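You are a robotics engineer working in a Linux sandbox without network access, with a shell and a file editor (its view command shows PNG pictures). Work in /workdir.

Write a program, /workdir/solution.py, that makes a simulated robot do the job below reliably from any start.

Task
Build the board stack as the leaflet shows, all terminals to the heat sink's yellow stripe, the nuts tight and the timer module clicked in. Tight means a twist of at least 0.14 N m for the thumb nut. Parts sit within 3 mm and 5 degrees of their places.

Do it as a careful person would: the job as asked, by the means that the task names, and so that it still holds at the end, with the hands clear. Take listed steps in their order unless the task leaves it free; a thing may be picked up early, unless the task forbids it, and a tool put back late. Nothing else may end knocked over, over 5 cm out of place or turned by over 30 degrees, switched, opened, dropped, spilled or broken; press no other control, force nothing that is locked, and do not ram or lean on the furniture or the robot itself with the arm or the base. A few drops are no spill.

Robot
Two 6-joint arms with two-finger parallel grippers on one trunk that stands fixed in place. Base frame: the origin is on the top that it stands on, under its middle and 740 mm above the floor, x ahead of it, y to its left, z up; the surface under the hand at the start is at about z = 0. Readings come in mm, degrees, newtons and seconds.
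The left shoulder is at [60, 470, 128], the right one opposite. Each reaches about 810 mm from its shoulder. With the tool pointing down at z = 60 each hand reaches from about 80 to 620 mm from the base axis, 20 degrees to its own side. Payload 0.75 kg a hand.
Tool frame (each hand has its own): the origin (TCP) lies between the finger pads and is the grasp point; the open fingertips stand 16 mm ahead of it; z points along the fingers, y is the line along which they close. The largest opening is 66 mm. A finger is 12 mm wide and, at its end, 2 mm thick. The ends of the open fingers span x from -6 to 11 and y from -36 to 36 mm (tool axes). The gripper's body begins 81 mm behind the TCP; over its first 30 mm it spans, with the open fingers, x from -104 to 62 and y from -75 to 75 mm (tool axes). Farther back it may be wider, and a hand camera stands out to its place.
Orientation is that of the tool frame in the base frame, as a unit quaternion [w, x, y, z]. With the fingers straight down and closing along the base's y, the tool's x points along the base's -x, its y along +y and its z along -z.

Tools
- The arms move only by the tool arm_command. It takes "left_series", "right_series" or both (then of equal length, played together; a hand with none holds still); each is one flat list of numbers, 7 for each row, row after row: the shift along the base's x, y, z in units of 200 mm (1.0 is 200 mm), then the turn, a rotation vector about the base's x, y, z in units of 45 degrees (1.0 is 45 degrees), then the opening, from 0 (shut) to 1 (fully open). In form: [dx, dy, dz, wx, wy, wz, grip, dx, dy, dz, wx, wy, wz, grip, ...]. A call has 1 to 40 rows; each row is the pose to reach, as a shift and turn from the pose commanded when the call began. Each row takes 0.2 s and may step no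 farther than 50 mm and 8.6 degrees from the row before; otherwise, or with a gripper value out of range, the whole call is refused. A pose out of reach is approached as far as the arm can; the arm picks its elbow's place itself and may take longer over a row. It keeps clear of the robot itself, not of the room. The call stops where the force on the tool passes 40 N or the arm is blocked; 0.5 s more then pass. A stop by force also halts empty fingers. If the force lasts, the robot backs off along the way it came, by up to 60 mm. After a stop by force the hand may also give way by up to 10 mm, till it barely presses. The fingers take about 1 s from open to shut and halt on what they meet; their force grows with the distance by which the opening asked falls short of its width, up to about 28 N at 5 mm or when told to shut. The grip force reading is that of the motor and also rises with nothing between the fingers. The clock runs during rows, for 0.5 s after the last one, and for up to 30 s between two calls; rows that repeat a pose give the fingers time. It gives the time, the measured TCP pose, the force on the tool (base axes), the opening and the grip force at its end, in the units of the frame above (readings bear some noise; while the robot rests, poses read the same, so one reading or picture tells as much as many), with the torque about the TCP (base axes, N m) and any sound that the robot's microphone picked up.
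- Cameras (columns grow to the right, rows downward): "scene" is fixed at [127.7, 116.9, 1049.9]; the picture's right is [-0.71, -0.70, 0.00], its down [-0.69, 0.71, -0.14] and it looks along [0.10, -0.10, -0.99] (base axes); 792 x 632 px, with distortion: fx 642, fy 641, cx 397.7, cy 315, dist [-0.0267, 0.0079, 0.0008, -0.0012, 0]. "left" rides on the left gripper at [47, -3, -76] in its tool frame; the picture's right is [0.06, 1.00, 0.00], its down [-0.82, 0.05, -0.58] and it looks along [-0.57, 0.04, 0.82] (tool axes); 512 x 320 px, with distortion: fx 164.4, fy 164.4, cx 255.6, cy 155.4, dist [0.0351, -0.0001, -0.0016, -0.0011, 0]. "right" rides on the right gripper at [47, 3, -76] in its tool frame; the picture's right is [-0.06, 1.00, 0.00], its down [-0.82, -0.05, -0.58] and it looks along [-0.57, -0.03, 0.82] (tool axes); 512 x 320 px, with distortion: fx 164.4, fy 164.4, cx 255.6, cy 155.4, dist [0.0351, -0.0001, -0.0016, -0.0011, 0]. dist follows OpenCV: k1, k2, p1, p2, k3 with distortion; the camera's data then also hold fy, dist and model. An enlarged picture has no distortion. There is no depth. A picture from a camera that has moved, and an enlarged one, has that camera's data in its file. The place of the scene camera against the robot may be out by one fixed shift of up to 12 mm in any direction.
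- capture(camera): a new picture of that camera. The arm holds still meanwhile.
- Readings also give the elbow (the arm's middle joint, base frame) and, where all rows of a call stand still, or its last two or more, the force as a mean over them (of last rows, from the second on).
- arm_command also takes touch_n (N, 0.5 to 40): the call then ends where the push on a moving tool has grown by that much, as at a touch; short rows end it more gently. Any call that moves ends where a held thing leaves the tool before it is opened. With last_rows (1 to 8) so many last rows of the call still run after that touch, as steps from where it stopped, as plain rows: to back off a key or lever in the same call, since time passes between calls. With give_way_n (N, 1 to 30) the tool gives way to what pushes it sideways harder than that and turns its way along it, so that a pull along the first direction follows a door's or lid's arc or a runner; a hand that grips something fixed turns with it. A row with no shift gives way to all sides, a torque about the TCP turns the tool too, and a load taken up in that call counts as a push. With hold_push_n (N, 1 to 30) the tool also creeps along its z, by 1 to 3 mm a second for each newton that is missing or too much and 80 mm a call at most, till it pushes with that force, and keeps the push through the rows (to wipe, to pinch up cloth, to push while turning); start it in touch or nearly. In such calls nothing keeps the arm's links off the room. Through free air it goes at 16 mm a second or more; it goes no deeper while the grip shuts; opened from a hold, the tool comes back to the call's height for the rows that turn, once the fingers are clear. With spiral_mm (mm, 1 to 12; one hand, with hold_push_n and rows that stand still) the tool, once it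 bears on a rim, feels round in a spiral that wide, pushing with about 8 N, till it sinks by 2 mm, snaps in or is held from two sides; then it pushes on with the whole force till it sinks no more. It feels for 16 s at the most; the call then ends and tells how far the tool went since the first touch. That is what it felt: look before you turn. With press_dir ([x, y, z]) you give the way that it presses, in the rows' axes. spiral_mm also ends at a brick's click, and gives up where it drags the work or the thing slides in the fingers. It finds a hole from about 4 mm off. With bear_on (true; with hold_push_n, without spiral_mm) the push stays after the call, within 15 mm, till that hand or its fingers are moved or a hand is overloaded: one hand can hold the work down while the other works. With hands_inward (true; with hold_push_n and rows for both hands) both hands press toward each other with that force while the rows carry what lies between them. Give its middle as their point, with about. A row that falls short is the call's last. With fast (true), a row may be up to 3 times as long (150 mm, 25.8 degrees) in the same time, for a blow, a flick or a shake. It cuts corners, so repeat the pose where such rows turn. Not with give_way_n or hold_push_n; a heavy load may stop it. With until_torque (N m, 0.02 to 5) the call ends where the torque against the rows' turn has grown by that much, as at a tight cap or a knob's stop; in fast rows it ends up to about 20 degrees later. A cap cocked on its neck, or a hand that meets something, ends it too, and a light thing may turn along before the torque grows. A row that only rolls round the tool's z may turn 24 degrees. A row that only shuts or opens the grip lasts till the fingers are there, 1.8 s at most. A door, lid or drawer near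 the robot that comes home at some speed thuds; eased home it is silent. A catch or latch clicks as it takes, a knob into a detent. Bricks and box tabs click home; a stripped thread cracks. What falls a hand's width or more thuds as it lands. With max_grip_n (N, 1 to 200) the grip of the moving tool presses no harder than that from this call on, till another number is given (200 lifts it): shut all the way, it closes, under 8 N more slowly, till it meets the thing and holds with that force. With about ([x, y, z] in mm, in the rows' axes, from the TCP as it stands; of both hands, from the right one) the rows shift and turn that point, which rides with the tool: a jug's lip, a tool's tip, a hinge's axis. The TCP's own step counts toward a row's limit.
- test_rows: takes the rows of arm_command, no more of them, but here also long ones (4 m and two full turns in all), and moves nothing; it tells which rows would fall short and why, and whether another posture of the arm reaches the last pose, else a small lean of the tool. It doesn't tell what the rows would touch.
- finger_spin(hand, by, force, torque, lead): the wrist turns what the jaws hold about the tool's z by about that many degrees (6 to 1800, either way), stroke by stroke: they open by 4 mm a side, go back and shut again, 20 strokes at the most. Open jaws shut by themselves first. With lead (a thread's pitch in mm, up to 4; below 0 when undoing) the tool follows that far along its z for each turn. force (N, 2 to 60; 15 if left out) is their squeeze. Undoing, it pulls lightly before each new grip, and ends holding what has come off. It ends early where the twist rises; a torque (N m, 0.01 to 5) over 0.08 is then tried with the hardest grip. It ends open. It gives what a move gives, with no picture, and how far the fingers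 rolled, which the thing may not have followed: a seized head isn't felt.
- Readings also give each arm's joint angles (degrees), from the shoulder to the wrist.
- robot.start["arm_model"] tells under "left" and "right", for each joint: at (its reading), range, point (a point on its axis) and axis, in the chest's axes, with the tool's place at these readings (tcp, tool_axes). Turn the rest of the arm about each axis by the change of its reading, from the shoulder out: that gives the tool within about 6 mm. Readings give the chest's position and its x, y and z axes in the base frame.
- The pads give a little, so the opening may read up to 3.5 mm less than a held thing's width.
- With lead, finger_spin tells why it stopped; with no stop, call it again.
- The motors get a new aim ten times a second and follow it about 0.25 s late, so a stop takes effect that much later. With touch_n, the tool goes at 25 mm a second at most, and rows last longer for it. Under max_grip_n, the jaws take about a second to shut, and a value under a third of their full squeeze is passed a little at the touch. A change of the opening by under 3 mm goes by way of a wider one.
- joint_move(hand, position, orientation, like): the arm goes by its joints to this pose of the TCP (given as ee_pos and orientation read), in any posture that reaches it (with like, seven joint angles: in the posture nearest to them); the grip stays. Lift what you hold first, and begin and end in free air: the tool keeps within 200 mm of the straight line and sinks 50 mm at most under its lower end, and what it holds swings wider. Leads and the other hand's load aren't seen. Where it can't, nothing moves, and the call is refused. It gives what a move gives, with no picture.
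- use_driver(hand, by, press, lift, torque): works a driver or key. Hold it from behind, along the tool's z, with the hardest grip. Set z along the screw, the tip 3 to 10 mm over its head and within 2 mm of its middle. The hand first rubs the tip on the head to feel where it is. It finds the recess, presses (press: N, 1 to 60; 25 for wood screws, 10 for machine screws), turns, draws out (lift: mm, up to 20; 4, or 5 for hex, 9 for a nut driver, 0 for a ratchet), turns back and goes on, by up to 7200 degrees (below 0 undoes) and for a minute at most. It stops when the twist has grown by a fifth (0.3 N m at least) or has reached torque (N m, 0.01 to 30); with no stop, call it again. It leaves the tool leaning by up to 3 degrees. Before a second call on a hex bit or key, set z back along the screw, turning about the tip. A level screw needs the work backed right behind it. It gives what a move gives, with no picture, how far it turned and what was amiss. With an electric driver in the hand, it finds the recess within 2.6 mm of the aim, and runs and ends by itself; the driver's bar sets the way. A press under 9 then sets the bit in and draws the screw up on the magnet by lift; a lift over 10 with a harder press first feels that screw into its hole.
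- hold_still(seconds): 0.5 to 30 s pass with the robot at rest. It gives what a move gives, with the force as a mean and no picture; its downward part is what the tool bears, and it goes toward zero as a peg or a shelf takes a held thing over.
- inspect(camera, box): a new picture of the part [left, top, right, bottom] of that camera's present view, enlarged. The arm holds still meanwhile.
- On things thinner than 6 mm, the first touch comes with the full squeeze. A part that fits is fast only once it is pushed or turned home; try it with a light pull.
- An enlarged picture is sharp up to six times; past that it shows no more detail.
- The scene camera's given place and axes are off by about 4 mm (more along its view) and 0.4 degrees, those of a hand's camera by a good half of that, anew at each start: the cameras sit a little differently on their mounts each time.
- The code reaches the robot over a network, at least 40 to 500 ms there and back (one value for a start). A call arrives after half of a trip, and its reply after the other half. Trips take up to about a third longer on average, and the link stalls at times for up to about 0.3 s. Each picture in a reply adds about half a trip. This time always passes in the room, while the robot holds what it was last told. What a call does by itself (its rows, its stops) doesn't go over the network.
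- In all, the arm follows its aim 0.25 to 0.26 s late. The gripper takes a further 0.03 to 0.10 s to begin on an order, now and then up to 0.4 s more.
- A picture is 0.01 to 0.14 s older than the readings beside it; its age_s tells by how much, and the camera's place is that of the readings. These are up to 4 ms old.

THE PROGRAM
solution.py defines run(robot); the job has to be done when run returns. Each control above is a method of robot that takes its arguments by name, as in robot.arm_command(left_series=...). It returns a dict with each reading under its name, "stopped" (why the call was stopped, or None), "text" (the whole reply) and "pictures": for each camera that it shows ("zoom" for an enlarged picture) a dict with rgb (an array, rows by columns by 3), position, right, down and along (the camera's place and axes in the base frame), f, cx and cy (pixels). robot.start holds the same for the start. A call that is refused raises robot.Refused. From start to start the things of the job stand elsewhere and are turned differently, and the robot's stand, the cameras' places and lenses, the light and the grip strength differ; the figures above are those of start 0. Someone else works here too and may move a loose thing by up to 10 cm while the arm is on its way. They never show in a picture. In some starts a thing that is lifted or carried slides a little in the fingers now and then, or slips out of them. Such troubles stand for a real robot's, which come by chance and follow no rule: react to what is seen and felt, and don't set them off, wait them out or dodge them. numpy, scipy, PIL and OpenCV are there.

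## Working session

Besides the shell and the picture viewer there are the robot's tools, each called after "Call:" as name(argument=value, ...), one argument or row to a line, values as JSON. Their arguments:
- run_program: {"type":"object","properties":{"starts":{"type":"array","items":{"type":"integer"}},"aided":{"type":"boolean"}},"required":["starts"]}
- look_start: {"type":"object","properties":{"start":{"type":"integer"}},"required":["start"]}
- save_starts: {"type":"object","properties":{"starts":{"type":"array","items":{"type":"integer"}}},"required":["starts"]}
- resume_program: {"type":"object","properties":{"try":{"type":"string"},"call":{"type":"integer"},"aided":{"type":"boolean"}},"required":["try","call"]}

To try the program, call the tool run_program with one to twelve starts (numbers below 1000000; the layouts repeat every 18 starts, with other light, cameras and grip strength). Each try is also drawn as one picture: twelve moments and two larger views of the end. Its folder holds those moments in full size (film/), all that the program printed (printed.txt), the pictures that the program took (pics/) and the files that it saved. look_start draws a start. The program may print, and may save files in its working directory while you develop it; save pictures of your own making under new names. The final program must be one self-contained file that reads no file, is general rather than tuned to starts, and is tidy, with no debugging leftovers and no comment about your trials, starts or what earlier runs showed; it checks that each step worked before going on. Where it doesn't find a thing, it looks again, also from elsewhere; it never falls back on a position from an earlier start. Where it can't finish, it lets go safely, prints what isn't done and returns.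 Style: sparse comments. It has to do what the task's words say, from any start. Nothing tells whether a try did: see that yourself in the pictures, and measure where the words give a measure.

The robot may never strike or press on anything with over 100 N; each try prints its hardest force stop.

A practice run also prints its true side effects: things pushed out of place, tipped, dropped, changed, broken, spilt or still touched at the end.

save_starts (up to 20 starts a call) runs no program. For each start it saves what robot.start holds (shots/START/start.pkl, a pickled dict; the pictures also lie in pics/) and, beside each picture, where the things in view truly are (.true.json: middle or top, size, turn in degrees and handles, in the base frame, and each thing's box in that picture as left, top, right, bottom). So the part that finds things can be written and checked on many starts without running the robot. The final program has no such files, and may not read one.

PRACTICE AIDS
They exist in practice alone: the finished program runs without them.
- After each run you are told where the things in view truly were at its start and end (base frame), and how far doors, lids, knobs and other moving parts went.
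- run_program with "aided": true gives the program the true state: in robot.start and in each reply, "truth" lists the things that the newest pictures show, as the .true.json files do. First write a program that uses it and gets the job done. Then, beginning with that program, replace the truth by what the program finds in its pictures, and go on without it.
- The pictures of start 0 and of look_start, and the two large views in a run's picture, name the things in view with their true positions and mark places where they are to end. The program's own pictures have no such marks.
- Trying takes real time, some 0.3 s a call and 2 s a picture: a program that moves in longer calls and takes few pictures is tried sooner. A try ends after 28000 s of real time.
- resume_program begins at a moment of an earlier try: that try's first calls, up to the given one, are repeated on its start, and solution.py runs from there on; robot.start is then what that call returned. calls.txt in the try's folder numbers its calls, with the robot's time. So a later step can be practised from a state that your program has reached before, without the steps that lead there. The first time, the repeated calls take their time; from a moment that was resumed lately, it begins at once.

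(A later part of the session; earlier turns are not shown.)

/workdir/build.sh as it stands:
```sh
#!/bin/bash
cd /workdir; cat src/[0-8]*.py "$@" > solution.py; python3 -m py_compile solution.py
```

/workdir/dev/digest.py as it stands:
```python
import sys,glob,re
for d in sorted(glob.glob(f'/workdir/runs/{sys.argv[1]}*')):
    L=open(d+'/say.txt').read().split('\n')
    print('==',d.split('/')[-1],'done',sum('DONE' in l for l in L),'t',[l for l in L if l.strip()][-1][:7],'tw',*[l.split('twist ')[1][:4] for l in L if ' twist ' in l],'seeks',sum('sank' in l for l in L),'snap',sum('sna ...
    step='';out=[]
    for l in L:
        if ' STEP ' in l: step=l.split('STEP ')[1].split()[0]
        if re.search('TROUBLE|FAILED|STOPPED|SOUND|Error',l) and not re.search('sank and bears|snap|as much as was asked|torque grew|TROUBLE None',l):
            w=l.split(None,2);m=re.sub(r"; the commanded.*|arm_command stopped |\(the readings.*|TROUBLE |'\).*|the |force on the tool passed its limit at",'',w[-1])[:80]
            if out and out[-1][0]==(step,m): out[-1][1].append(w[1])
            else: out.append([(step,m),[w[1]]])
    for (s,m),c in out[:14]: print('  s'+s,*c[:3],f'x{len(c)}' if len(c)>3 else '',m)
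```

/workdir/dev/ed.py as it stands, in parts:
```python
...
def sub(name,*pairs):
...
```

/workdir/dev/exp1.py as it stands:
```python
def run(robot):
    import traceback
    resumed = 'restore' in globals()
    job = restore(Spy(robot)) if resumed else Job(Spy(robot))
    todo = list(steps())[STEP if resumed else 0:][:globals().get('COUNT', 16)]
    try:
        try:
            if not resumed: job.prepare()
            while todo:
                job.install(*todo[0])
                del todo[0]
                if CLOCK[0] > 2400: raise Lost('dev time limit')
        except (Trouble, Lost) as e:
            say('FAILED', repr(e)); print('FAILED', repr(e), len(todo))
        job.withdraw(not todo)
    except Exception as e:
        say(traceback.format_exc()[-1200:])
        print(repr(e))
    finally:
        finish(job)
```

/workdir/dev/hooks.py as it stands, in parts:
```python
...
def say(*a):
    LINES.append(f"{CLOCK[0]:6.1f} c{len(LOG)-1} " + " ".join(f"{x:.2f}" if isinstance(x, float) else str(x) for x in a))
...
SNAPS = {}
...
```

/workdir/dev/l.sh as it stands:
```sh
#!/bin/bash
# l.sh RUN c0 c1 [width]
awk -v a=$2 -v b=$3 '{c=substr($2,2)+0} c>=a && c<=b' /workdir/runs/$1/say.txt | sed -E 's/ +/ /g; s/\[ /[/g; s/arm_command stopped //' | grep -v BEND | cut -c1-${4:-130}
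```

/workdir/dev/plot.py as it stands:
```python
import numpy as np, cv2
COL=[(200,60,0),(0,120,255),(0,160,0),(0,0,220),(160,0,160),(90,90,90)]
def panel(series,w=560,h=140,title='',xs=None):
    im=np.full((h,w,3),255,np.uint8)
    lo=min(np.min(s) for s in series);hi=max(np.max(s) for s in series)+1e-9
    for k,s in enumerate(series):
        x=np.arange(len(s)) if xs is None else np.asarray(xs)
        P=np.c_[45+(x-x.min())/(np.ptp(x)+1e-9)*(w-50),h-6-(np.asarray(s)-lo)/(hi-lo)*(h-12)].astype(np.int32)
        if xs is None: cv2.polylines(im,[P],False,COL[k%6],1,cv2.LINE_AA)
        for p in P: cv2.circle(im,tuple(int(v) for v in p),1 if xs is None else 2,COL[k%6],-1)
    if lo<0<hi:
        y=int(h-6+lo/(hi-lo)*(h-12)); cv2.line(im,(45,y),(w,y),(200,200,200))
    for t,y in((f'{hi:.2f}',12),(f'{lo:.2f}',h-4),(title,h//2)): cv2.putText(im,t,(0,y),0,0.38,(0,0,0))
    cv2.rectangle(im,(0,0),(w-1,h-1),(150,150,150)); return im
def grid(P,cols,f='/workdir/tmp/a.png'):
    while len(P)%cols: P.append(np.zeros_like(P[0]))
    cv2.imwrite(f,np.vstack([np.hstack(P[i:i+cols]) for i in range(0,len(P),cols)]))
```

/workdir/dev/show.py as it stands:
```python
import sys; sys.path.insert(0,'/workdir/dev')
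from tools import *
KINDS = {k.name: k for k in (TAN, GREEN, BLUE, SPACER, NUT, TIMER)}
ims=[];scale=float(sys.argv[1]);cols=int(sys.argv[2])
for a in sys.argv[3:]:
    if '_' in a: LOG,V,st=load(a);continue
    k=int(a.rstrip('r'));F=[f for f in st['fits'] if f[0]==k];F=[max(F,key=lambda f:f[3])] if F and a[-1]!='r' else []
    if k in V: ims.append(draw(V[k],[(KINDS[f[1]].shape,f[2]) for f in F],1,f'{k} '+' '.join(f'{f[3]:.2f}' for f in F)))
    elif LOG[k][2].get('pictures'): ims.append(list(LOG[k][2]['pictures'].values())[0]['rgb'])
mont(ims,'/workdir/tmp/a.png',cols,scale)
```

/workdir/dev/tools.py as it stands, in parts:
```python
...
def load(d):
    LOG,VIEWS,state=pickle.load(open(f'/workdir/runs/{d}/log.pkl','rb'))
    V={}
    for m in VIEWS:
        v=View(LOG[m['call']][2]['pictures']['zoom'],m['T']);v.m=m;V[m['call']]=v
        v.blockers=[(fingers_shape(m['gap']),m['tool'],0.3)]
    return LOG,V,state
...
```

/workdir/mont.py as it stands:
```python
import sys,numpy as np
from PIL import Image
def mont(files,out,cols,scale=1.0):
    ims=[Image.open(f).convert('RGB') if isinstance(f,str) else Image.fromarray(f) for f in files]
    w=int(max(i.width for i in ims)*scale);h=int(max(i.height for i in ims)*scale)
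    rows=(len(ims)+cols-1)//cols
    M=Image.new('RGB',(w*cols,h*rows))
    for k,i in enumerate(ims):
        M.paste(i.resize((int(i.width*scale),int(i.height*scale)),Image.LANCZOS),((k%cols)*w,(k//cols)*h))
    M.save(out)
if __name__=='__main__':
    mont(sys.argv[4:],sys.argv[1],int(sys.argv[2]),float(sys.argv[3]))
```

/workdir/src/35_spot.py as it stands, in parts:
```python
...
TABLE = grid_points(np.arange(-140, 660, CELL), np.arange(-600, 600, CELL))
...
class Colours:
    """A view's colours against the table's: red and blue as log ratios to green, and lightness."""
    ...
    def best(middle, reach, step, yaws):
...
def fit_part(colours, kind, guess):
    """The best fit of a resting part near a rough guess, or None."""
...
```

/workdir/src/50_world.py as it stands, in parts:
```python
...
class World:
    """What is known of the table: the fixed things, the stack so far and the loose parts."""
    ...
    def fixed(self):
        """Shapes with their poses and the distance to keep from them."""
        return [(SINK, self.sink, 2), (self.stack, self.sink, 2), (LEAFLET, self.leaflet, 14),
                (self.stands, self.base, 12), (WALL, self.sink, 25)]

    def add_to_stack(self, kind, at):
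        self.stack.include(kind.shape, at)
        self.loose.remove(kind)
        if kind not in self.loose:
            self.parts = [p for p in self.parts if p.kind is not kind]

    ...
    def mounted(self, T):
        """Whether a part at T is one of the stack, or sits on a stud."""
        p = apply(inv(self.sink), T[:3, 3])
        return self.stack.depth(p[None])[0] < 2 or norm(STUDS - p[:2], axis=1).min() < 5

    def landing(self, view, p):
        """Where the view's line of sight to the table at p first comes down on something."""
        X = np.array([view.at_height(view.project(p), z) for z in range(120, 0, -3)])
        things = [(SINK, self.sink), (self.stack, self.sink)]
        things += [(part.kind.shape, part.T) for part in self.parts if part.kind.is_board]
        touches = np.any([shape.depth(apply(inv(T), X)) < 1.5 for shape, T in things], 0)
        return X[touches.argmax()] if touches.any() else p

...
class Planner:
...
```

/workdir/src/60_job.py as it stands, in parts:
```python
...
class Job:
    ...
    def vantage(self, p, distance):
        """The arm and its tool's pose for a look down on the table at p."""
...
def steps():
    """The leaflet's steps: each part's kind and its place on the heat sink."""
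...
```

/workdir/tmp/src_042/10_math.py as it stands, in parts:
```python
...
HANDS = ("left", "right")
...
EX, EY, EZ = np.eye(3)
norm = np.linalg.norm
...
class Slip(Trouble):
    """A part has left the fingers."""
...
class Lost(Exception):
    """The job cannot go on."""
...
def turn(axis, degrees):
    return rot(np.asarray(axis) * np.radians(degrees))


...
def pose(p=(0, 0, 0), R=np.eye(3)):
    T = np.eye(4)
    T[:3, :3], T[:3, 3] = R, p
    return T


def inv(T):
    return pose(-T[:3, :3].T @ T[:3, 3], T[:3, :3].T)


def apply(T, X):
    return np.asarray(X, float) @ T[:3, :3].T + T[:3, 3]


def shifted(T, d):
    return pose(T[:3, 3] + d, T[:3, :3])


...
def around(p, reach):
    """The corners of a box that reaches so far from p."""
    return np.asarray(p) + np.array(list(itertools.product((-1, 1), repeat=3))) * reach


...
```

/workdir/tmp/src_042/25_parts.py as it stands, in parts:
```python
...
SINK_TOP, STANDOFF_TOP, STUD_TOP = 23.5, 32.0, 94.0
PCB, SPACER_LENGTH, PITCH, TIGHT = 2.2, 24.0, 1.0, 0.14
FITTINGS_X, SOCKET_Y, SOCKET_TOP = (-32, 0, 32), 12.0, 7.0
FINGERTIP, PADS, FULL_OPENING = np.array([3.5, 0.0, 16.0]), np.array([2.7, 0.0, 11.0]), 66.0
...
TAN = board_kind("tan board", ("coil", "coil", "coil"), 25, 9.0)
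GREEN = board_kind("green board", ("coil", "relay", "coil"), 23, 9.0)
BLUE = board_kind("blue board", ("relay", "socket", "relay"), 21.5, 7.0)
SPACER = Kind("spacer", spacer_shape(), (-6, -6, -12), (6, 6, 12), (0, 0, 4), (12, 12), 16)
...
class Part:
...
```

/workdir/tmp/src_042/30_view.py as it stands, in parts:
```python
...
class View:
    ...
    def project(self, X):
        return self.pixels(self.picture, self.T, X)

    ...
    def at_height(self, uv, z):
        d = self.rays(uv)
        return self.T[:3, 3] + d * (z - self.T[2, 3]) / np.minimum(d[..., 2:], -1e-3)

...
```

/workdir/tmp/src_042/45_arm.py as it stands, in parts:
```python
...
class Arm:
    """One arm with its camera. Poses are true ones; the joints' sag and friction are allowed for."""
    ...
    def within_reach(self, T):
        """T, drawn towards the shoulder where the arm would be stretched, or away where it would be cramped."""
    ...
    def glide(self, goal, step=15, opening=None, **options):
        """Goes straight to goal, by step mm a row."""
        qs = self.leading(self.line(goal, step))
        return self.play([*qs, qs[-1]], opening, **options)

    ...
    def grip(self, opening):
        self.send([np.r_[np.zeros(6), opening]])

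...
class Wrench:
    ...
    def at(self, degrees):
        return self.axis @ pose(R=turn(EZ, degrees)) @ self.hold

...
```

View /workdir/tmp/a.png

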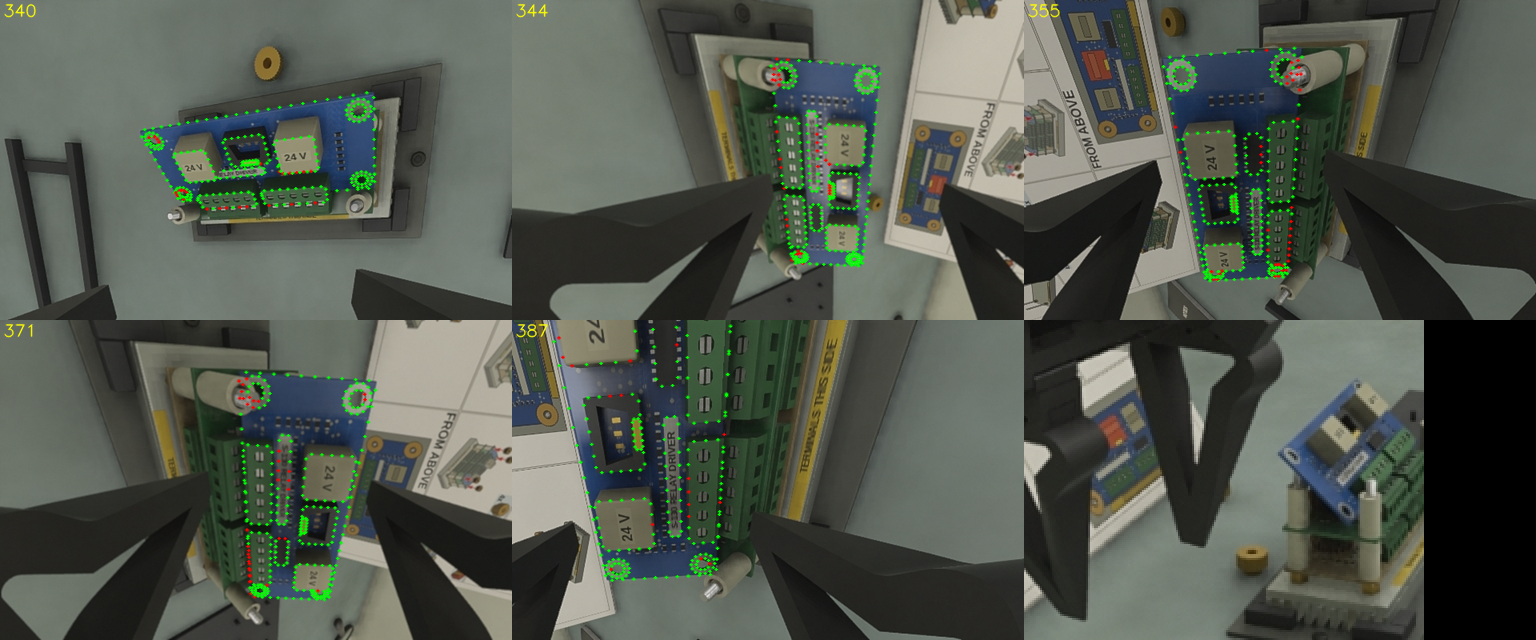

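```bash
cd /workdir && grep -n "SOCKET_TOP.*=" src/25_parts.py | head -2; python3 - <<'E'
import sys;sys.path.insert(0,'dev')
from ed import sub
sub('50','''    """The same for a board: off its middle, by the edge that stands up or, upside down, by its sides."""
    fitting = SOCKET_TOP if part.kind is BLUE else 15.3
''','''    """The same for a board: off its middle, across a raised edge and the fitting beside it,
    by the edge that stands up or, upside down, by its sides."""
    def across(a, b):
        return np.add(a, b) / 2, np.degrees(np.arctan2(b[2] - a[2], b[1] - a[1])), (0, 20), norm(np.subtract(b, a))

    inner, fitting = {TAN: (-1, 15.3), GREEN: (1, 15.3), BLUE: (2.5, SOCKET_TOP)}[part.kind]
''','''                (0, (0, -20, 4.75), 90,''','''                (3, *across((0, inner, fitting), (0, 29, -PCB)), pose()),
                (3, *across((0, -29, -PCB), (0, -14, 11.7)), pose()),
                (0, (0, -20, 4.75), 90,''',
'''        self.bare = np.zeros(len(TABLE), bool)
''','''        self.bare, self.deck = np.zeros(len(TABLE), bool), SINK_TOP
''','''        self.loose.remove(kind)
''','''        self.loose.remove(kind)
        self.deck = at[2] if kind.is_board else self.deck
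''')
sub('60',('''        for p in sorted(news, key=lambda p: norm(p - self.focus))[:3]:''','''                with contextlib.suppress(Trouble):
                    arm, T = self.vantage(p, distance)'''),'''        for spot in sorted(news, key=lambda p: norm(p - self.focus))[:3]:
            top = world.landing(view, spot)[2]
            for distance, floor in ((280, top), (360, top)) if kind.is_board else ((170, top), (220, min(top, world.deck))):
                p = view.at_height(view.project(spot), floor + kind.foot + 2)
''','''        arm.glide(shifted(rest, -EZ) @ inv(part.T), 4)
''','''        tips = apply(rest @ inv(part.T), around(FINGERTIP, (0, arm.gap / 2, 0)))
        arm.glide(shifted(rest, -min(tips[:, 2].min(), 1) * EZ) @ inv(part.T), 4)
''')
sub('60','''            top = world.landing(view, spot)[2]
            for distance, floor in ((280, top), (360, top)) if kind.is_board else ((170, top), (220, min(top, world.deck))):
''','''            top = world.landing(view, spot)[2]
            looks = ((280, top), (360, top)) if kind.is_board else ((170, top), (220, min(top, world.deck)))
            for distance, floor in looks:
''')
E
./build.sh; python3 dev/lint.py; cat dev/sab2.py | head -40; sed -n 95,125p dev/hooks.py; ls dev; grep -n "class Arm" -A32 src/45_arm.py
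```

```text
6:FITTINGS_X, SOCKET_Y, SOCKET_TOP = (-32, 0, 32), 12.0, 7.0
unused globals ['run']
unused attrs ['__lt__']
unknown attrs ['FIRM', 'LIGHT', 'LOOSE', 'REACH']
long lines 0
def run(robot):
    import traceback
    job = Job(Spy(robot))
    try:
        try:
            job.prepare()
            rng = np.random.default_rng(int(abs(job.world.sink[0, 3]) * 1000))
            kind = (TAN, GREEN, BLUE)[rng.integers(3)]
            goal = job.world.sink @ pose((0, 0, 34.2))
            job.searching = job.search(); job.survey()
            def take(once=False):
                part = job.choose(kind, goal); part.tries += 1
                for _ in range(4):
                    move = job.pick_up(part, goal)
                    if not move.stopover or once and move.width < 30: return move
                    job.set_down(move.arm, at_rest(kind, move.put @ part.T))
                raise Trouble('loop')
            def forget(arm):
                job.world.parts = [p for p in job.world.parts if p.kind is not kind]
                job.recover(Slip(kind))
            arm = job.persist(take).arm
            tools = [job.world.sink @ pose((0, 0, 88), turn(EX, roll) @ turn(EZ, flip)) @ inv(arm.held.T) for flip in [rng.choice([0, 180])] for roll in (58, -58)]
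            tool = min(tools, key=lambda T: arm.strain(T) + job.world.crowding(T, 60) / 5)
            say('SABOTAGE studs', kind.name, float(arm.strain(tool)), float(job.world.crowding(tool, 60)))
            job.travel(arm, shifted(tool, 45 * EZ)); arm.glide(tool, 8)
            arm.held = None; arm.grip(66); arm.glide(shifted(arm.T, -30 * arm.T[:3, 2]), 10); arm.glide(shifted(arm.T, 60 * EZ), 10)
            forget(arm)
            for roll in [(), (), (103,), (135,)][rng.integers(4)]:
                move = job.persist(take, True); arm = move.arm
                if move.width > 30: break
                side = np.sign(arm.held.grip[1])
                rests = [pose((*p[:2, 3], -(kind.hull * (1, 1, 0) @ turn(EX, side * roll)[2]).min() + 4 * (roll > 110)), p[:3, :3] @ turn(EX, side * roll)) for p in job.planner.handy_places(kind, arm, arm)]
                rest = min(rests, key=lambda T: job.planner.awkwardness(arm, T @ inv(arm.held.T), 30, 66) + 3 * rng.random())
                say('SABOTAGE set', roll, side)
                tool = rest @ inv(arm.held.T)
                job.travel(arm, shifted(tool, 30 * EZ)); arm.glide(tool, 6); arm.held = None
                arm.grip(66); arm.glide(shifted(arm.T, -40 * arm.T[:3, 2] * (1, 1, 1 if roll < 110 else 0)), 6); arm.glide(shifted(arm.T, 50 * EZ))
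                forget(arm)
            else:
                job.persist(take)
def recover(self, trouble, *a, **k):
    say('TROUBLE', repr(trouble), shares())
    return _recover(self, trouble, *a, **k)
Job.recover = recover
KINDS = {k.name: k for k in (TAN, GREEN, BLUE, SPACER, NUT, TIMER)}
SNAPS = {}
def snapshot(job):
    w = job.world
    return pickle.dumps(dict(arms=[(a.model.x, a.model.sightings, a.mount, a.mount, a.table, a.sent, a.opening, {k: v for k, v in a.lens.items() if k != 'rgb'}, a.chain.__dict__) for a in job.arms], sink=w.sink, leaflet=w.leaflet, base=w.base, bare=np.packbits(w.bare),
        parts=[(p.kind.name, p.T, p.fitted) for p in w.parts], busy=job.busy and job.busy.hand))
_install = Job.install
def install(self, kind, at):
    n = list(steps()).index((kind, at))
    SNAPS[n] = (len(LOG) - 1, snapshot(self))
    say('STEP', n, kind.name, at)
    _install(self, kind, at)
    say('DONE', n, kind.name)
Job.install = install
def finish(job):
    state = dict(arms=[(a.model.x, a.model.sightings, a.mount, a.table) for a in job.arms], sink=job.world and job.world.sink, leaflet=job.world and job.world.leaflet, fits=FITS, snaps=SNAPS)
    pickle.dump((LOG, VIEWS, state), open('log.pkl', 'wb'))
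    open('say.txt', 'w').write('\n'.join(LINES) + '\n')
wrap_method(Colours, 'newcomers', lambda c, r, before, kind: say('  newcomers', kind.name, *[p[:2].round() for p in r]))
base.py
digest.py
ed.py
exp1.py
exp2.py
exp3.py
exp4.py
exp5.py
exp6.py
fake.py
hooks.py
l.sh
lint.py
mkfingers.py
mkresume.py
mkset.py
moved.py
nuts.py
plot.py
rows.py
sab.py
sab2.py
show.py
tools.py
world.py
39:class Arm:
40-    """One arm with its camera. Poses are true ones; the joints' sag and friction are allowed for."""
41-
42-    FRICTION = np.radians([0.22, 1.2, 0.6, 0.25, 0.35, 0.3])
43-    SHAKE = np.outer(np.linspace(2.0, 0.6, 8) * (-1) ** np.arange(1, 9), FRICTION * [1, 1, -1, 1, 1, 1])
44-
45-    def __init__(self, robot, hand):
46-        self.robot, self.hand = robot, hand
47-        self.chain = Chain(robot.start, hand)
48-        self.model = Calibration(self.chain)
49-        self.opening, self.held, self.table, self.sounds = FULL_OPENING, None, None, []
50-        self.note(robot.start)
51-        self.sent = self.command(self.q)
52-        self.mount = inv(self.chain.tool(self.q)) @ camera_pose(robot.start["pictures"][hand])
53-        self.lens = straightened(robot.start["pictures"][hand])
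54-        self.slack, self.unsure = 0.75 * self.FRICTION, 0.6
55-
56-    @property
57-    def T(self):
58-        return self.model.tool(self.q)
59-
60-    def note(self, reply):
61-        w, x, y, z = reply[self.hand + "_orientation"]
62-        self.q = self.chain.angles(pose(reply[self.hand + "_ee_pos"], Rotation.from_quat([x, y, z, w]).as_matrix()))
63-        self.gap, self.torque, self.reply = reply[self.hand + "_finger_gap"], reply[self.hand + "_ft_torque"][2], reply
64-        self.sounds.append(reply.get("heard"))
65-
66-    def zone_gap(self, X):
67-        """How far the points lie outside the zone round this arm's stand, which the robot keeps clear."""
68-        core = np.abs(X - self.chain.shoulder * (1, 1, 0)) - (21, 21, 52)
69-        return norm(np.maximum(core, 0), axis=-1) - 93
70-
71-    def zone_room(self, T):
```

```bash
cd /workdir && cat > tmp/w4.py <<'E'
import sys,json,time
sys.path.insert(0,'/workdir/dev')
from tools import *
class R: pass
def setup(run,n):
    LOG,V,st=load(run);r=R();r.start=LOG[0][2];arms=[Arm(r,h) for h in HANDS]
    s=pickle.loads(st['snaps'][n][1])
    for a,x in zip(arms,s['arms']): a.model.x,a.mount,a.table=x[0],x[2],x[4]
    w=World(s['sink'],[a.chain.shoulder for a in arms],[k for k,_ in steps()]);w.leaflet=s['leaflet'];w.base=s['base'];w.bare=np.unpackbits(s['bare'])[:len(TABLE)].astype(bool)
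    for k,at in list(steps())[:n]: w.add_to_stack(k,at)
    return LOG,V,w,arms,Planner(w,arms),w.sink@pose(list(steps())[n][1])
if __name__=='__main__':
  LOG,V,w,arms,pl,goal=setup('039_start117',10)
  for y,roll in ((9,41),(-9,-41),(5,25),(-5,-25),(4,8)):
    p=Part(BLUE,w.sink@pose((0,y,88.5 if abs(roll)>30 else 93),turn(EX,roll)));p.fitted=True
    t=time.time();m=pl.best(p,goal,lambda T,g:0)
    print(roll,round(m.cost,1),m.arm.hand,m.width,m.stopover,m.pick[:3,2],m.put[:3,3],m.put[:3,2],round(time.time()-t,1))
  LOG,V,w,arms,pl,goal=setup('041_start131',7)
  for c in (276,280):
    v=V[c];v.blockers+=[(s,T,.5) for s,T,_ in w.fixed()[:2]];col=Colours(v,arms[0].table)
    for d in ((0,0),(6,-6),(-6,-6)):
        f=fit_part(col,SPACER,pose((301+d[0],79+d[1],w.deck+14)));print(c,f and (round(f.share,2),f.T[:3,3],f.T[:3,2],w.mounted(f.T)))
  p=Part(SPACER,f.T);p.fitted=True
  m=pl.best(p,goal,lambda T,g:0);print(round(m.cost,1),m.arm.hand,m.width,m.stopover,m.pick[:3,2])
E
python3 tmp/w4.py
```

```text
41 29.2 right 28.0515596714336 True [ 0.37  0.   -0.93] [ 518.7  -372.64   14.99] [ 0.   -0.33 -0.94] 0.3
-41 25.7 left 13.9 True [ 0.75  0.   -0.66] [215.65 136.91  55.44] [ 0.25  0.43 -0.87] 0.3
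25 2.1 right 48.1 False [ 0.42  0.18 -0.89] [357.19  -7.79 104.56] [-0.    0.17 -0.98] 0.0
-25 4.8 right 48.1 False [-0.37  0.5  -0.78] [357.21 -11.06 103.58] [-0.    0.5  -0.87] 0.0
8 2.2 right 48.1 False [ 0.14  0.17 -0.98] [357.19  -7.79 104.56] [-0.    0.17 -0.98] 0.0
276 (0.92, array([295.14,  81.63,  66.7 ]), array([-0.04,  1.  ,  0.  ]), np.False_)
276 (0.75, array([300.49,  75.91,  72.8 ]), array([ 1.  ,  0.01, -0.02]), np.True_)
276 (0.92, array([295.14,  81.63,  66.69]), array([-0.04,  1.  ,  0.  ]), np.False_)
280 (0.82, array([296.23,  82.08,  67.46]), array([-0.05,  1.  ,  0.01]), np.False_)
280 (0.73, array([302.49,  76.41,  71.8 ]), array([ 1.  ,  0.04, -0.  ]), np.True_)
280 (0.91, array([294.94,  82.01,  67.31]), array([-0.04,  1.  ,  0.01]), np.False_)
32.3 left 24 True [-0.17 -0.01 -0.98]
```

```bash
cd /workdir && ./build.sh dev/hooks.py dev/exp1.py
```

```text
(no output)
```

Call:
run_program(
  starts=[135,136],
  aided=true,
)

```text
start 135: the program ran to its end; ended at 1269 s after 675 calls; force stops 0; side effects: none; picture: runs/043_start135/film.png
truly, at the start (base frame, mm): stacking board middle [447.0, 313.0, 16.0], turned -100.0 degrees; stacking board middle [124.0, 309.0, 17.0], turned -177.0 degrees; stacking board middle [277.0, 288.0, 23.0], turned 77.0 degrees; spacer middle [385.0, 103.0, 6.0], turned -180.0 degrees; spacer middle [218.0, 17.0, 12.0], turned -160.0 degrees; spacer middle [487.0, -327.0, 12.0], turned -136.0 degrees; spacer middle [469.0, -140.0, 12.0], turned 30.0 degrees; spacer middle [175.0, -227.0, 12.0], turned 30.0 degrees; spacer middle [239.0, -34.0, 12.0], turned -100.0 degrees; spacer middle [477.0, -32.0, 12.0], turned 90.0 degrees; spacer middle [399.0, -135.0, 12.0],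 turned 161.0 degrees; thumb nut middle [231.0, -388.0, 7.0], turned -118.0 degrees; thumb nut middle [497.0, -95.0, 7.0], turned -135.0 degrees; thumb nut middle [430.0, 5.0, 7.0], turned -150.0 degrees; thumb nut middle [172.0, -181.0, 7.0], turned -13.0 degrees; timer module middle [169.0, 25.0, 14.0], turned 175.0 degrees
truly, at the end (base frame, mm): stacking board middle [358.0, -11.0, 41.0], turned -90.0 degrees; stacking board middle [358.0, -10.0, 67.0], turned -90.0 degrees; stacking board middle [358.0, -10.0, 94.0], turned -90.0 degrees; spacer middle [337.0, 53.0, 46.0], turned 53.0 degrees; spacer middle [380.0, 53.0, 46.0], turned -175.0 degrees; spacer middle [380.0, -73.0, 46.0], turned -101.0 degrees; spacer middle [336.0, -73.0, 73.0], turned 41.0 degrees; spacer middle [336.0, -73.0, 46.0], turned 10.0 degrees; spacer middle [337.0, 53.0, 73.0], turned -69.0 degrees; spacer middle [380.0, 53.0, 73.0], turned 104.0 degrees; spacer middle [380.0, -73.0, 73.0], turned 173.0 degrees; thumb nut middle [336.0, -73.0, 94.0], turned -3.0 degrees; thumb nut middle [380.0, -73.0, 94.0], turned -169.0 degrees; thumb nut middle [381.0, 53.0, 94.0], turned -152.0 degrees; thumb nut middle [337.0, 53.0, 94.0], turned 102.0 degrees; timer module middle [370.0, -10.0, 102.0], turned -90.0 degrees

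start 136: the program ran to its end; ended at 1140 s after 635 calls; force stops 0; side effects: none; picture: runs/043_start136/film.png
truly, at the start (base frame, mm): stacking board middle [397.0, 383.0, 19.0], turned 29.0 degrees; stacking board middle [124.0, 262.0, 17.0], turned -149.0 degrees; stacking board middle [299.0, 289.0, 23.0], turned -73.0 degrees; spacer middle [263.0, -254.0, 12.0], turned -91.0 degrees; spacer middle [263.0, -53.0, 12.0], turned -69.0 degrees; spacer middle [476.0, -313.0, 12.0], turned 74.0 degrees; spacer middle [379.0, 115.0, 12.0], turned -26.0 degrees; spacer middle [386.0, 170.0, 12.0], turned 59.0 degrees; spacer middle [268.0, -393.0, 12.0], turned 149.0 degrees; thumb nut middle [183.0, -129.0, 7.0], turned 86.0 degrees; thumb nut middle [453.0, -48.0, 7.0], turned -118.0 degrees; thumb nut middle [484.0, -429.0, 7.0], turned -37.0 degrees; timer module middle [157.0, -12.0, 14.0], turned 128.0 degrees; heat sink middle [358.0, -10.0, 49.0], turned -90.0 degrees; peg plate middle [361.0, -260.0, 7.0], turned -90.0 degrees; board rest middle [299.0, 289.0, 7.0], turned -73.0 degrees
truly, at the end (base frame, mm): stacking board middle [358.0, -9.0, 41.0], turned -91.0 degrees; stacking board middle [357.0, -9.0, 67.0], turned -90.0 degrees; stacking board middle [357.0, -9.0, 94.0], turned -90.0 degrees; spacer middle [336.0, -72.0, 73.0], turned -76.0 degrees; spacer middle [380.0, 53.0, 73.0], turned -53.0 degrees; spacer middle [336.0, -72.0, 46.0], turned 107.0 degrees; spacer middle [336.0, 53.0, 73.0], turned 155.0 degrees; spacer middle [380.0, 53.0, 46.0], turned -56.0 degrees; spacer middle [336.0, 54.0, 46.0], turned 33.0 degrees; spacer middle [379.0, -72.0, 73.0], turned -83.0 degrees; thumb nut middle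 [380.0, 53.0, 94.0], turned -129.0 degrees; thumb nut middle [380.0, -73.0, 94.0], turned -156.0 degrees; thumb nut middle [336.0, -73.0, 94.0], turned -130.0 degrees; thumb nut middle [336.0, 53.0, 94.0], turned 160.0 degrees; timer module middle [369.0, -9.0, 102.0], turned -90.0 degrees; board rest middle [299.0, 289.0, 7.0], turned -73.0 degrees
```

```bash
cd /workdir; python3 dev/digest.py 043 | cut -c1-200; ls -l --time-style=full-iso runs/043_start135 runs/043_start136 runs/042_start135 runs/042_start146 | cut -c24-100; ls -l --time-style=full-iso runs/043_start135/pics | sed -n '2p;100p;200p;$p' | cut -c24-100; uptime
```

```text
== 043_start135 done 16 t 1268.5  tw 0.27 0.26 0.27 0.26 seeks 6 snap 1
  s4 c130  Mistake('spacer was not where it was expected
  s6 c183 c187  Mistake('spacer was not where it was expected
  s8 c245  Mistake('spacer was not where it was expected
  s11 c318  Mistake('thumb nut was not where it was expected
== 043_start136 done 16 t 1139.7  tw 0.25 0.24 0.26 0.26 seeks 4 snap 1
  s1 c66  Mistake('spacer was not where it was expected


t   10470 1970-01-01 00:00:00.000000000 +0000 calls.txt
t    4096 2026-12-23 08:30:49.461392607 +0000 film
t 1219081 1970-01-01 00:00:00.000000000 +0000 film.png
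t   12288 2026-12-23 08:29:31.836943482 +0000 pics
t     138 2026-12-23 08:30:10.837390761 +0000 printed.txt
t  115142 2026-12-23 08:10:41.658968008 +0000 solution.py



t   14671 1970-01-01 00:00:00.000000000 +0000 calls.txt
t    4096 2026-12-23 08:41:04.161421994 +0000 film
t 1218377 1970-01-01 00:00:00.000000000 +0000 film.png
t   12288 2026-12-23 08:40:28.275562470 +0000 pics
t       0 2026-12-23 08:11:39.212163999 +0000 printed.txt
t  115142 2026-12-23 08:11:38.597915644 +0000 solution.py



t     15485 1970-01-01 00:00:00.000000000 +0000 calls.txt
t      4096 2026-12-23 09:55:09.653634516 +0000 film
t   1190811 1970-01-01 00:00:00.000000000 +0000 film.png
t 104283577 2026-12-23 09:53:55.433630968 +0000 log.pkl
t     12288 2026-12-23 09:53:51.886115962 +0000 pics
t         0 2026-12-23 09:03:09.557485356 +0000 printed.txt
t     59446 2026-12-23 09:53:55.440742668 +0000 say.txt
t    123752 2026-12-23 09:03:08.770850333 +0000 solution.py



t    14488 1970-01-01 00:00:00.000000000 +0000 calls.txt
t     4096 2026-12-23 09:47:35.321612796 +0000 film
t  1202627 1970-01-01 00:00:00.000000000 +0000 film.png
t 97241564 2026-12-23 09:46:18.513609124 +0000 log.pkl
t    12288 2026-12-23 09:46:14.785980780 +0000 pics
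t        0 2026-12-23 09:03:09.429412205 +0000 printed.txt
t    56361 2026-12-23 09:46:18.521196176 +0000 say.txt
t   123752 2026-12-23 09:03:08.650569604 +0000 solution.py
t    274 1970-01-01 00:00:00.000000000 +0000 000_left.json
t    196 1970-01-01 00:00:00.000000000 +0000 179_zoom.json
t    193 1970-01-01 00:00:00.000000000 +0000 359_zoom.json
t 191625 1970-01-01 00:00:00.000000000 +0000 728_zoom.png
 09:55:37 up 13:25,  0 users,  load average: 0.06, 0.02, 0.00
```

```bash
cd /workdir && dev/l.sh 041_start132 305 362 175 | grep -v " saw" | head -60; python3 dev/show.py 0.6 4 041_start132 310 315 319 332 341 2>&1 | tail -1
```

```text
 522.0 c305 SOUND heard: thud
 523.8 c306 TROUBLE Slip('the blue board has fallen') 
 526.6 c308 glide [-0.4 0. -6.1 0.1 0.2 0.1] F [-1.0, 0.1, -3.8] gap 0.20
 529.4 c309 move left [305. 418. 210.] [0.83 -0.51 2.28 -0.34 -0.31 0.08]
 529.4 c310 SCENE
 529.4 c312 newcomers blue board [881. 1131.] [778. -243.] [314. 400.] [352. -414.]
 535.2 c314 grip 66.00 -> 65.80 0.00
 535.2 c314 move left [333. 377. 220.] [-0.39 -2.13 -1.55 -0.21 0.17 -0.37]
 535.2 c315 fit_part blue board 0.93 316 [308.7 387.9 3.5] yaw 163.9 tilt 1.9 TRUTH stacking board [324.0, 393.0, 12.0] yaw 164.0 tilt 2
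 535.2 c315 examined [308.7 387.9 3.5] yaw 163.9 tilt 1.9 TRUTH stacking board [324.0, 393.0, 12.0] yaw 164.0 tilt 2
 535.2 c315 plan blue board [309. 388. 4.] left 0.86 leans 1 0 [341. 87. 105.]
 539.1 c316 move left [314. 389. 96.] [-0.23 -1.18 -0.91 0.11 0.21 -0.48]
 539.1 c317 examined [308.2 387.6 4. ] yaw 163.9 tilt 1.9 0.99/290 TRUTH stacking board [324.0, 393.0, 12.0] yaw 164.0 tilt 2
 539.1 c317 plan blue board [308. 388. 4.] left 3.76 leans 1 0 [341. 87. 105.]
 541.1 c318 move left [312. 389. 49.] [-0.4 -1.05 -0.63 0.1 0.09 -0.35]
 543.7 c319 settle [-0.8 -0.9 -1.3 -0. 0.1 -0.2] elbow 118
 543.7 c320 examined [308. 387.2 3.6] yaw 163.8 tilt 1.8 0.96/247 TRUTH stacking board [324.0, 393.0, 12.0] yaw 164.0 tilt 2
 545.8 c321 glide [1.4 -0.5 6.3 -0.1 -0.3 1. ] F [-9.7, -1.3, 30.0] gap 65.50
 545.8 c321 TROUBLE Trouble('the arm was stopped on its way') 
 548.6 c323 grip 66.00 -> 65.60 0.10
 550.2 c324 glide [-2. 1. -3. 0.2 0.3 0.1] F [1.0, 0.2, -3.6] gap 65.80
 550.2 c324 plan blue board [308. 387. 4.] left 8.92 leans 31 30 [341. 92. 104.]
 552.1 c325 move left [336. 381. 92.] [-0.89 -0.32 -2.87 -0.01 -0.24 -0.27]
 552.1 c326 examined [308.3 387.8 3.2] yaw 163.8 tilt 1.6 0.95/301 TRUTH stacking board [325.0, 393.0, 12.0] yaw 164.0 tilt 2
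 552.1 c326 plan blue board [308. 388. 3.] left 11.36 leans 31 30 [341. 92. 104.]
 554.0 c327 move left [317. 388. 47.] [1.15 -0.32 0.03 -0.1 -0.21 0.17]
 556.6 c328 settle [0.8 0.5 -1.8 -0.2 -0. -0.1] elbow 97
 556.6 c329 examined [307.9 387.6 3.6] yaw 163.5 tilt 1.9 0.97/295 TRUTH stacking board [325.0, 393.0, 12.0] yaw 164.0 tilt 2
 558.7 c330 glide [0.7 -1.1 6.3 0.4 -0.7 0.6] F [1.8, -1.0, 19.6] gap 65.70
 568.9 c334 TROUBLE Trouble('the arm was stopped on its way') 
 571.7 c336 grip 66.00 -> 65.60 0.00
 573.2 c337 glide [-2.4 0.9 -6.1 -0.4 0.9 -0.8] F [-0.6, -0.6, -3.5] gap 65.90
 573.2 c337 plan blue board [308. 388. 4.] left 15.03 leans 18 20 [341. 83. 106.]
 575.2 c338 move left [297. 394. 97.] [-0.17 0.22 -2.41 -0.09 0.08 -0.61]
 575.2 c339 examined [309.7 387.2 3.3] yaw 163.5 tilt 1.8 0.97/244 TRUTH stacking board [325.0, 393.0, 12.0] yaw 163.0 tilt 2
 575.2 c339 plan blue board [310. 387. 3.] left 18.48 leans 18 20 [341. 83. 106.]
 578.1 c340 move left [310. 390. 50.] [-2.21 -0.11 -5.39 0.35 0.65 -1.2 ]
 580.6 c341 settle [-2.7 0.8 -6.1 0.4 0.6 -0.5] elbow 133
 580.6 c342 examined [309.3 387.4 3.9] yaw 163.5 tilt 1.9 0.90/190 TRUTH stacking board [325.0, 393.0, 12.0] yaw 163.0 tilt 2
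 582.7 c343 glide [4.5 -1.8 6.5 -0.5 -1.3 -0.2] F [-15.2, 3.2, 33.6] gap 66.00
 582.7 c343 TROUBLE Trouble('the arm was stopped on its way') 
 584.0 c344 STOPPED hold_still stopped (left hand): the force on the tool passed its limit at 40 N (the readings are from after the stop); the commanded pose is now the measur
 585.0 c345 grip 66.00 -> 66.00 0.10
 586.4 c346 glide [6.2 -0.4 11.1 -0.2 -2.2 -0.6] F [1.0, 0.0, -4.8] gap 66.10
 588.1 c347 move left [305. 418. 210.] [7.06 0.47 10.41 -0.41 -2.36 -0.22]
 588.1 c348 SCENE
 591.4 c349 move left [360. 182. 286.] [6.54 -3.29 8.35 -2.07 -0.63 -0.15]
 594.8 c351 move left [306. 35. 276.] [6.8 -0.3 4.65 1.15 2.38 -1.38]
 597.2 c353 move left [136. 82. 301.] [7.57 -3.19 11.94 0.11 2.41 -0.3 ]
 599.6 c355 move left [306. 252. 301.] [6.37 -3.55 15.72 -0.32 2.46 -0.55]
 602.1 c357 move left [356. 82. 260.] [6.45 -1.6 7.84 0.64 2.7 -0.22]
 604.2 c359 move left [364. 23. 242.] [9.3 -0.61 8.29 0.85 2.53 -0.62]
 607.0 c361 move left [136. 35. 276.] [5.94 -1.8 12.31 -0.01 2.26 -1.43]
```

```bash
cd /workdir && cat > dev/sab3.py <<'E'
_play, _approaches = Arm.play, Job.approaches
SAB = dict(rng=None, todo=None, armed=None)
def approaches(self, arm, tool, goal, entry):
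    if SAB['rng'] is None:
        rng = SAB['rng'] = np.random.default_rng(int(abs(self.world.sink[0, 3]) * 1000))
        SAB['todo'] = [[0, 5, 5], [2, 5, 7], [7, 10], [10, 10]][rng.integers(4)]
    step = max(SNAPS)
    if step in SAB['todo']:
        SAB['todo'].remove(step); rng, kind = SAB['rng'], arm.held.kind
        if kind.is_board:
            d = np.array([rng.choice([-1, 1]) * rng.uniform(5, 16), rng.uniform(-8, 8), 0])
        else:
            d = (self.world.sink[:3, 3] - goal[:3, 3]) * (rng.uniform(0.5, 1.2), rng.uniform(0.15, 0.8), 0)
        self.travel(arm, arm.within_reach(shifted(tool, (entry + (32 if kind.is_board else 10)) * EZ + d)))
        say('SABOTAGE', kind.name, d)
        gap = arm.gap; arm.held = None
        arm.grip(min(gap + 10, 66)); arm.grip(0)
        raise Slip(kind)
    return _approaches(self, arm, tool, goal, entry)
Job.approaches = approaches
_travel = Job.travel
def travel(self, *a, **k):
    if len(LOG) > 440 or SAB['todo'] == [] and self.last_try is None and SAB.get('done'): raise Lost('dev limit')
    return _travel(self, *a, **k)
Job.travel = travel
_install2 = Job.install
def install2(self, *a):
    _install2(self, *a)
    if SAB['todo'] == []: raise Lost('dev: all recovered')
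Job.install = install2
E
./build.sh dev/hooks.py dev/sab3.py dev/exp1.py; python3 -c "import solution"
```

```text
(no output)
```

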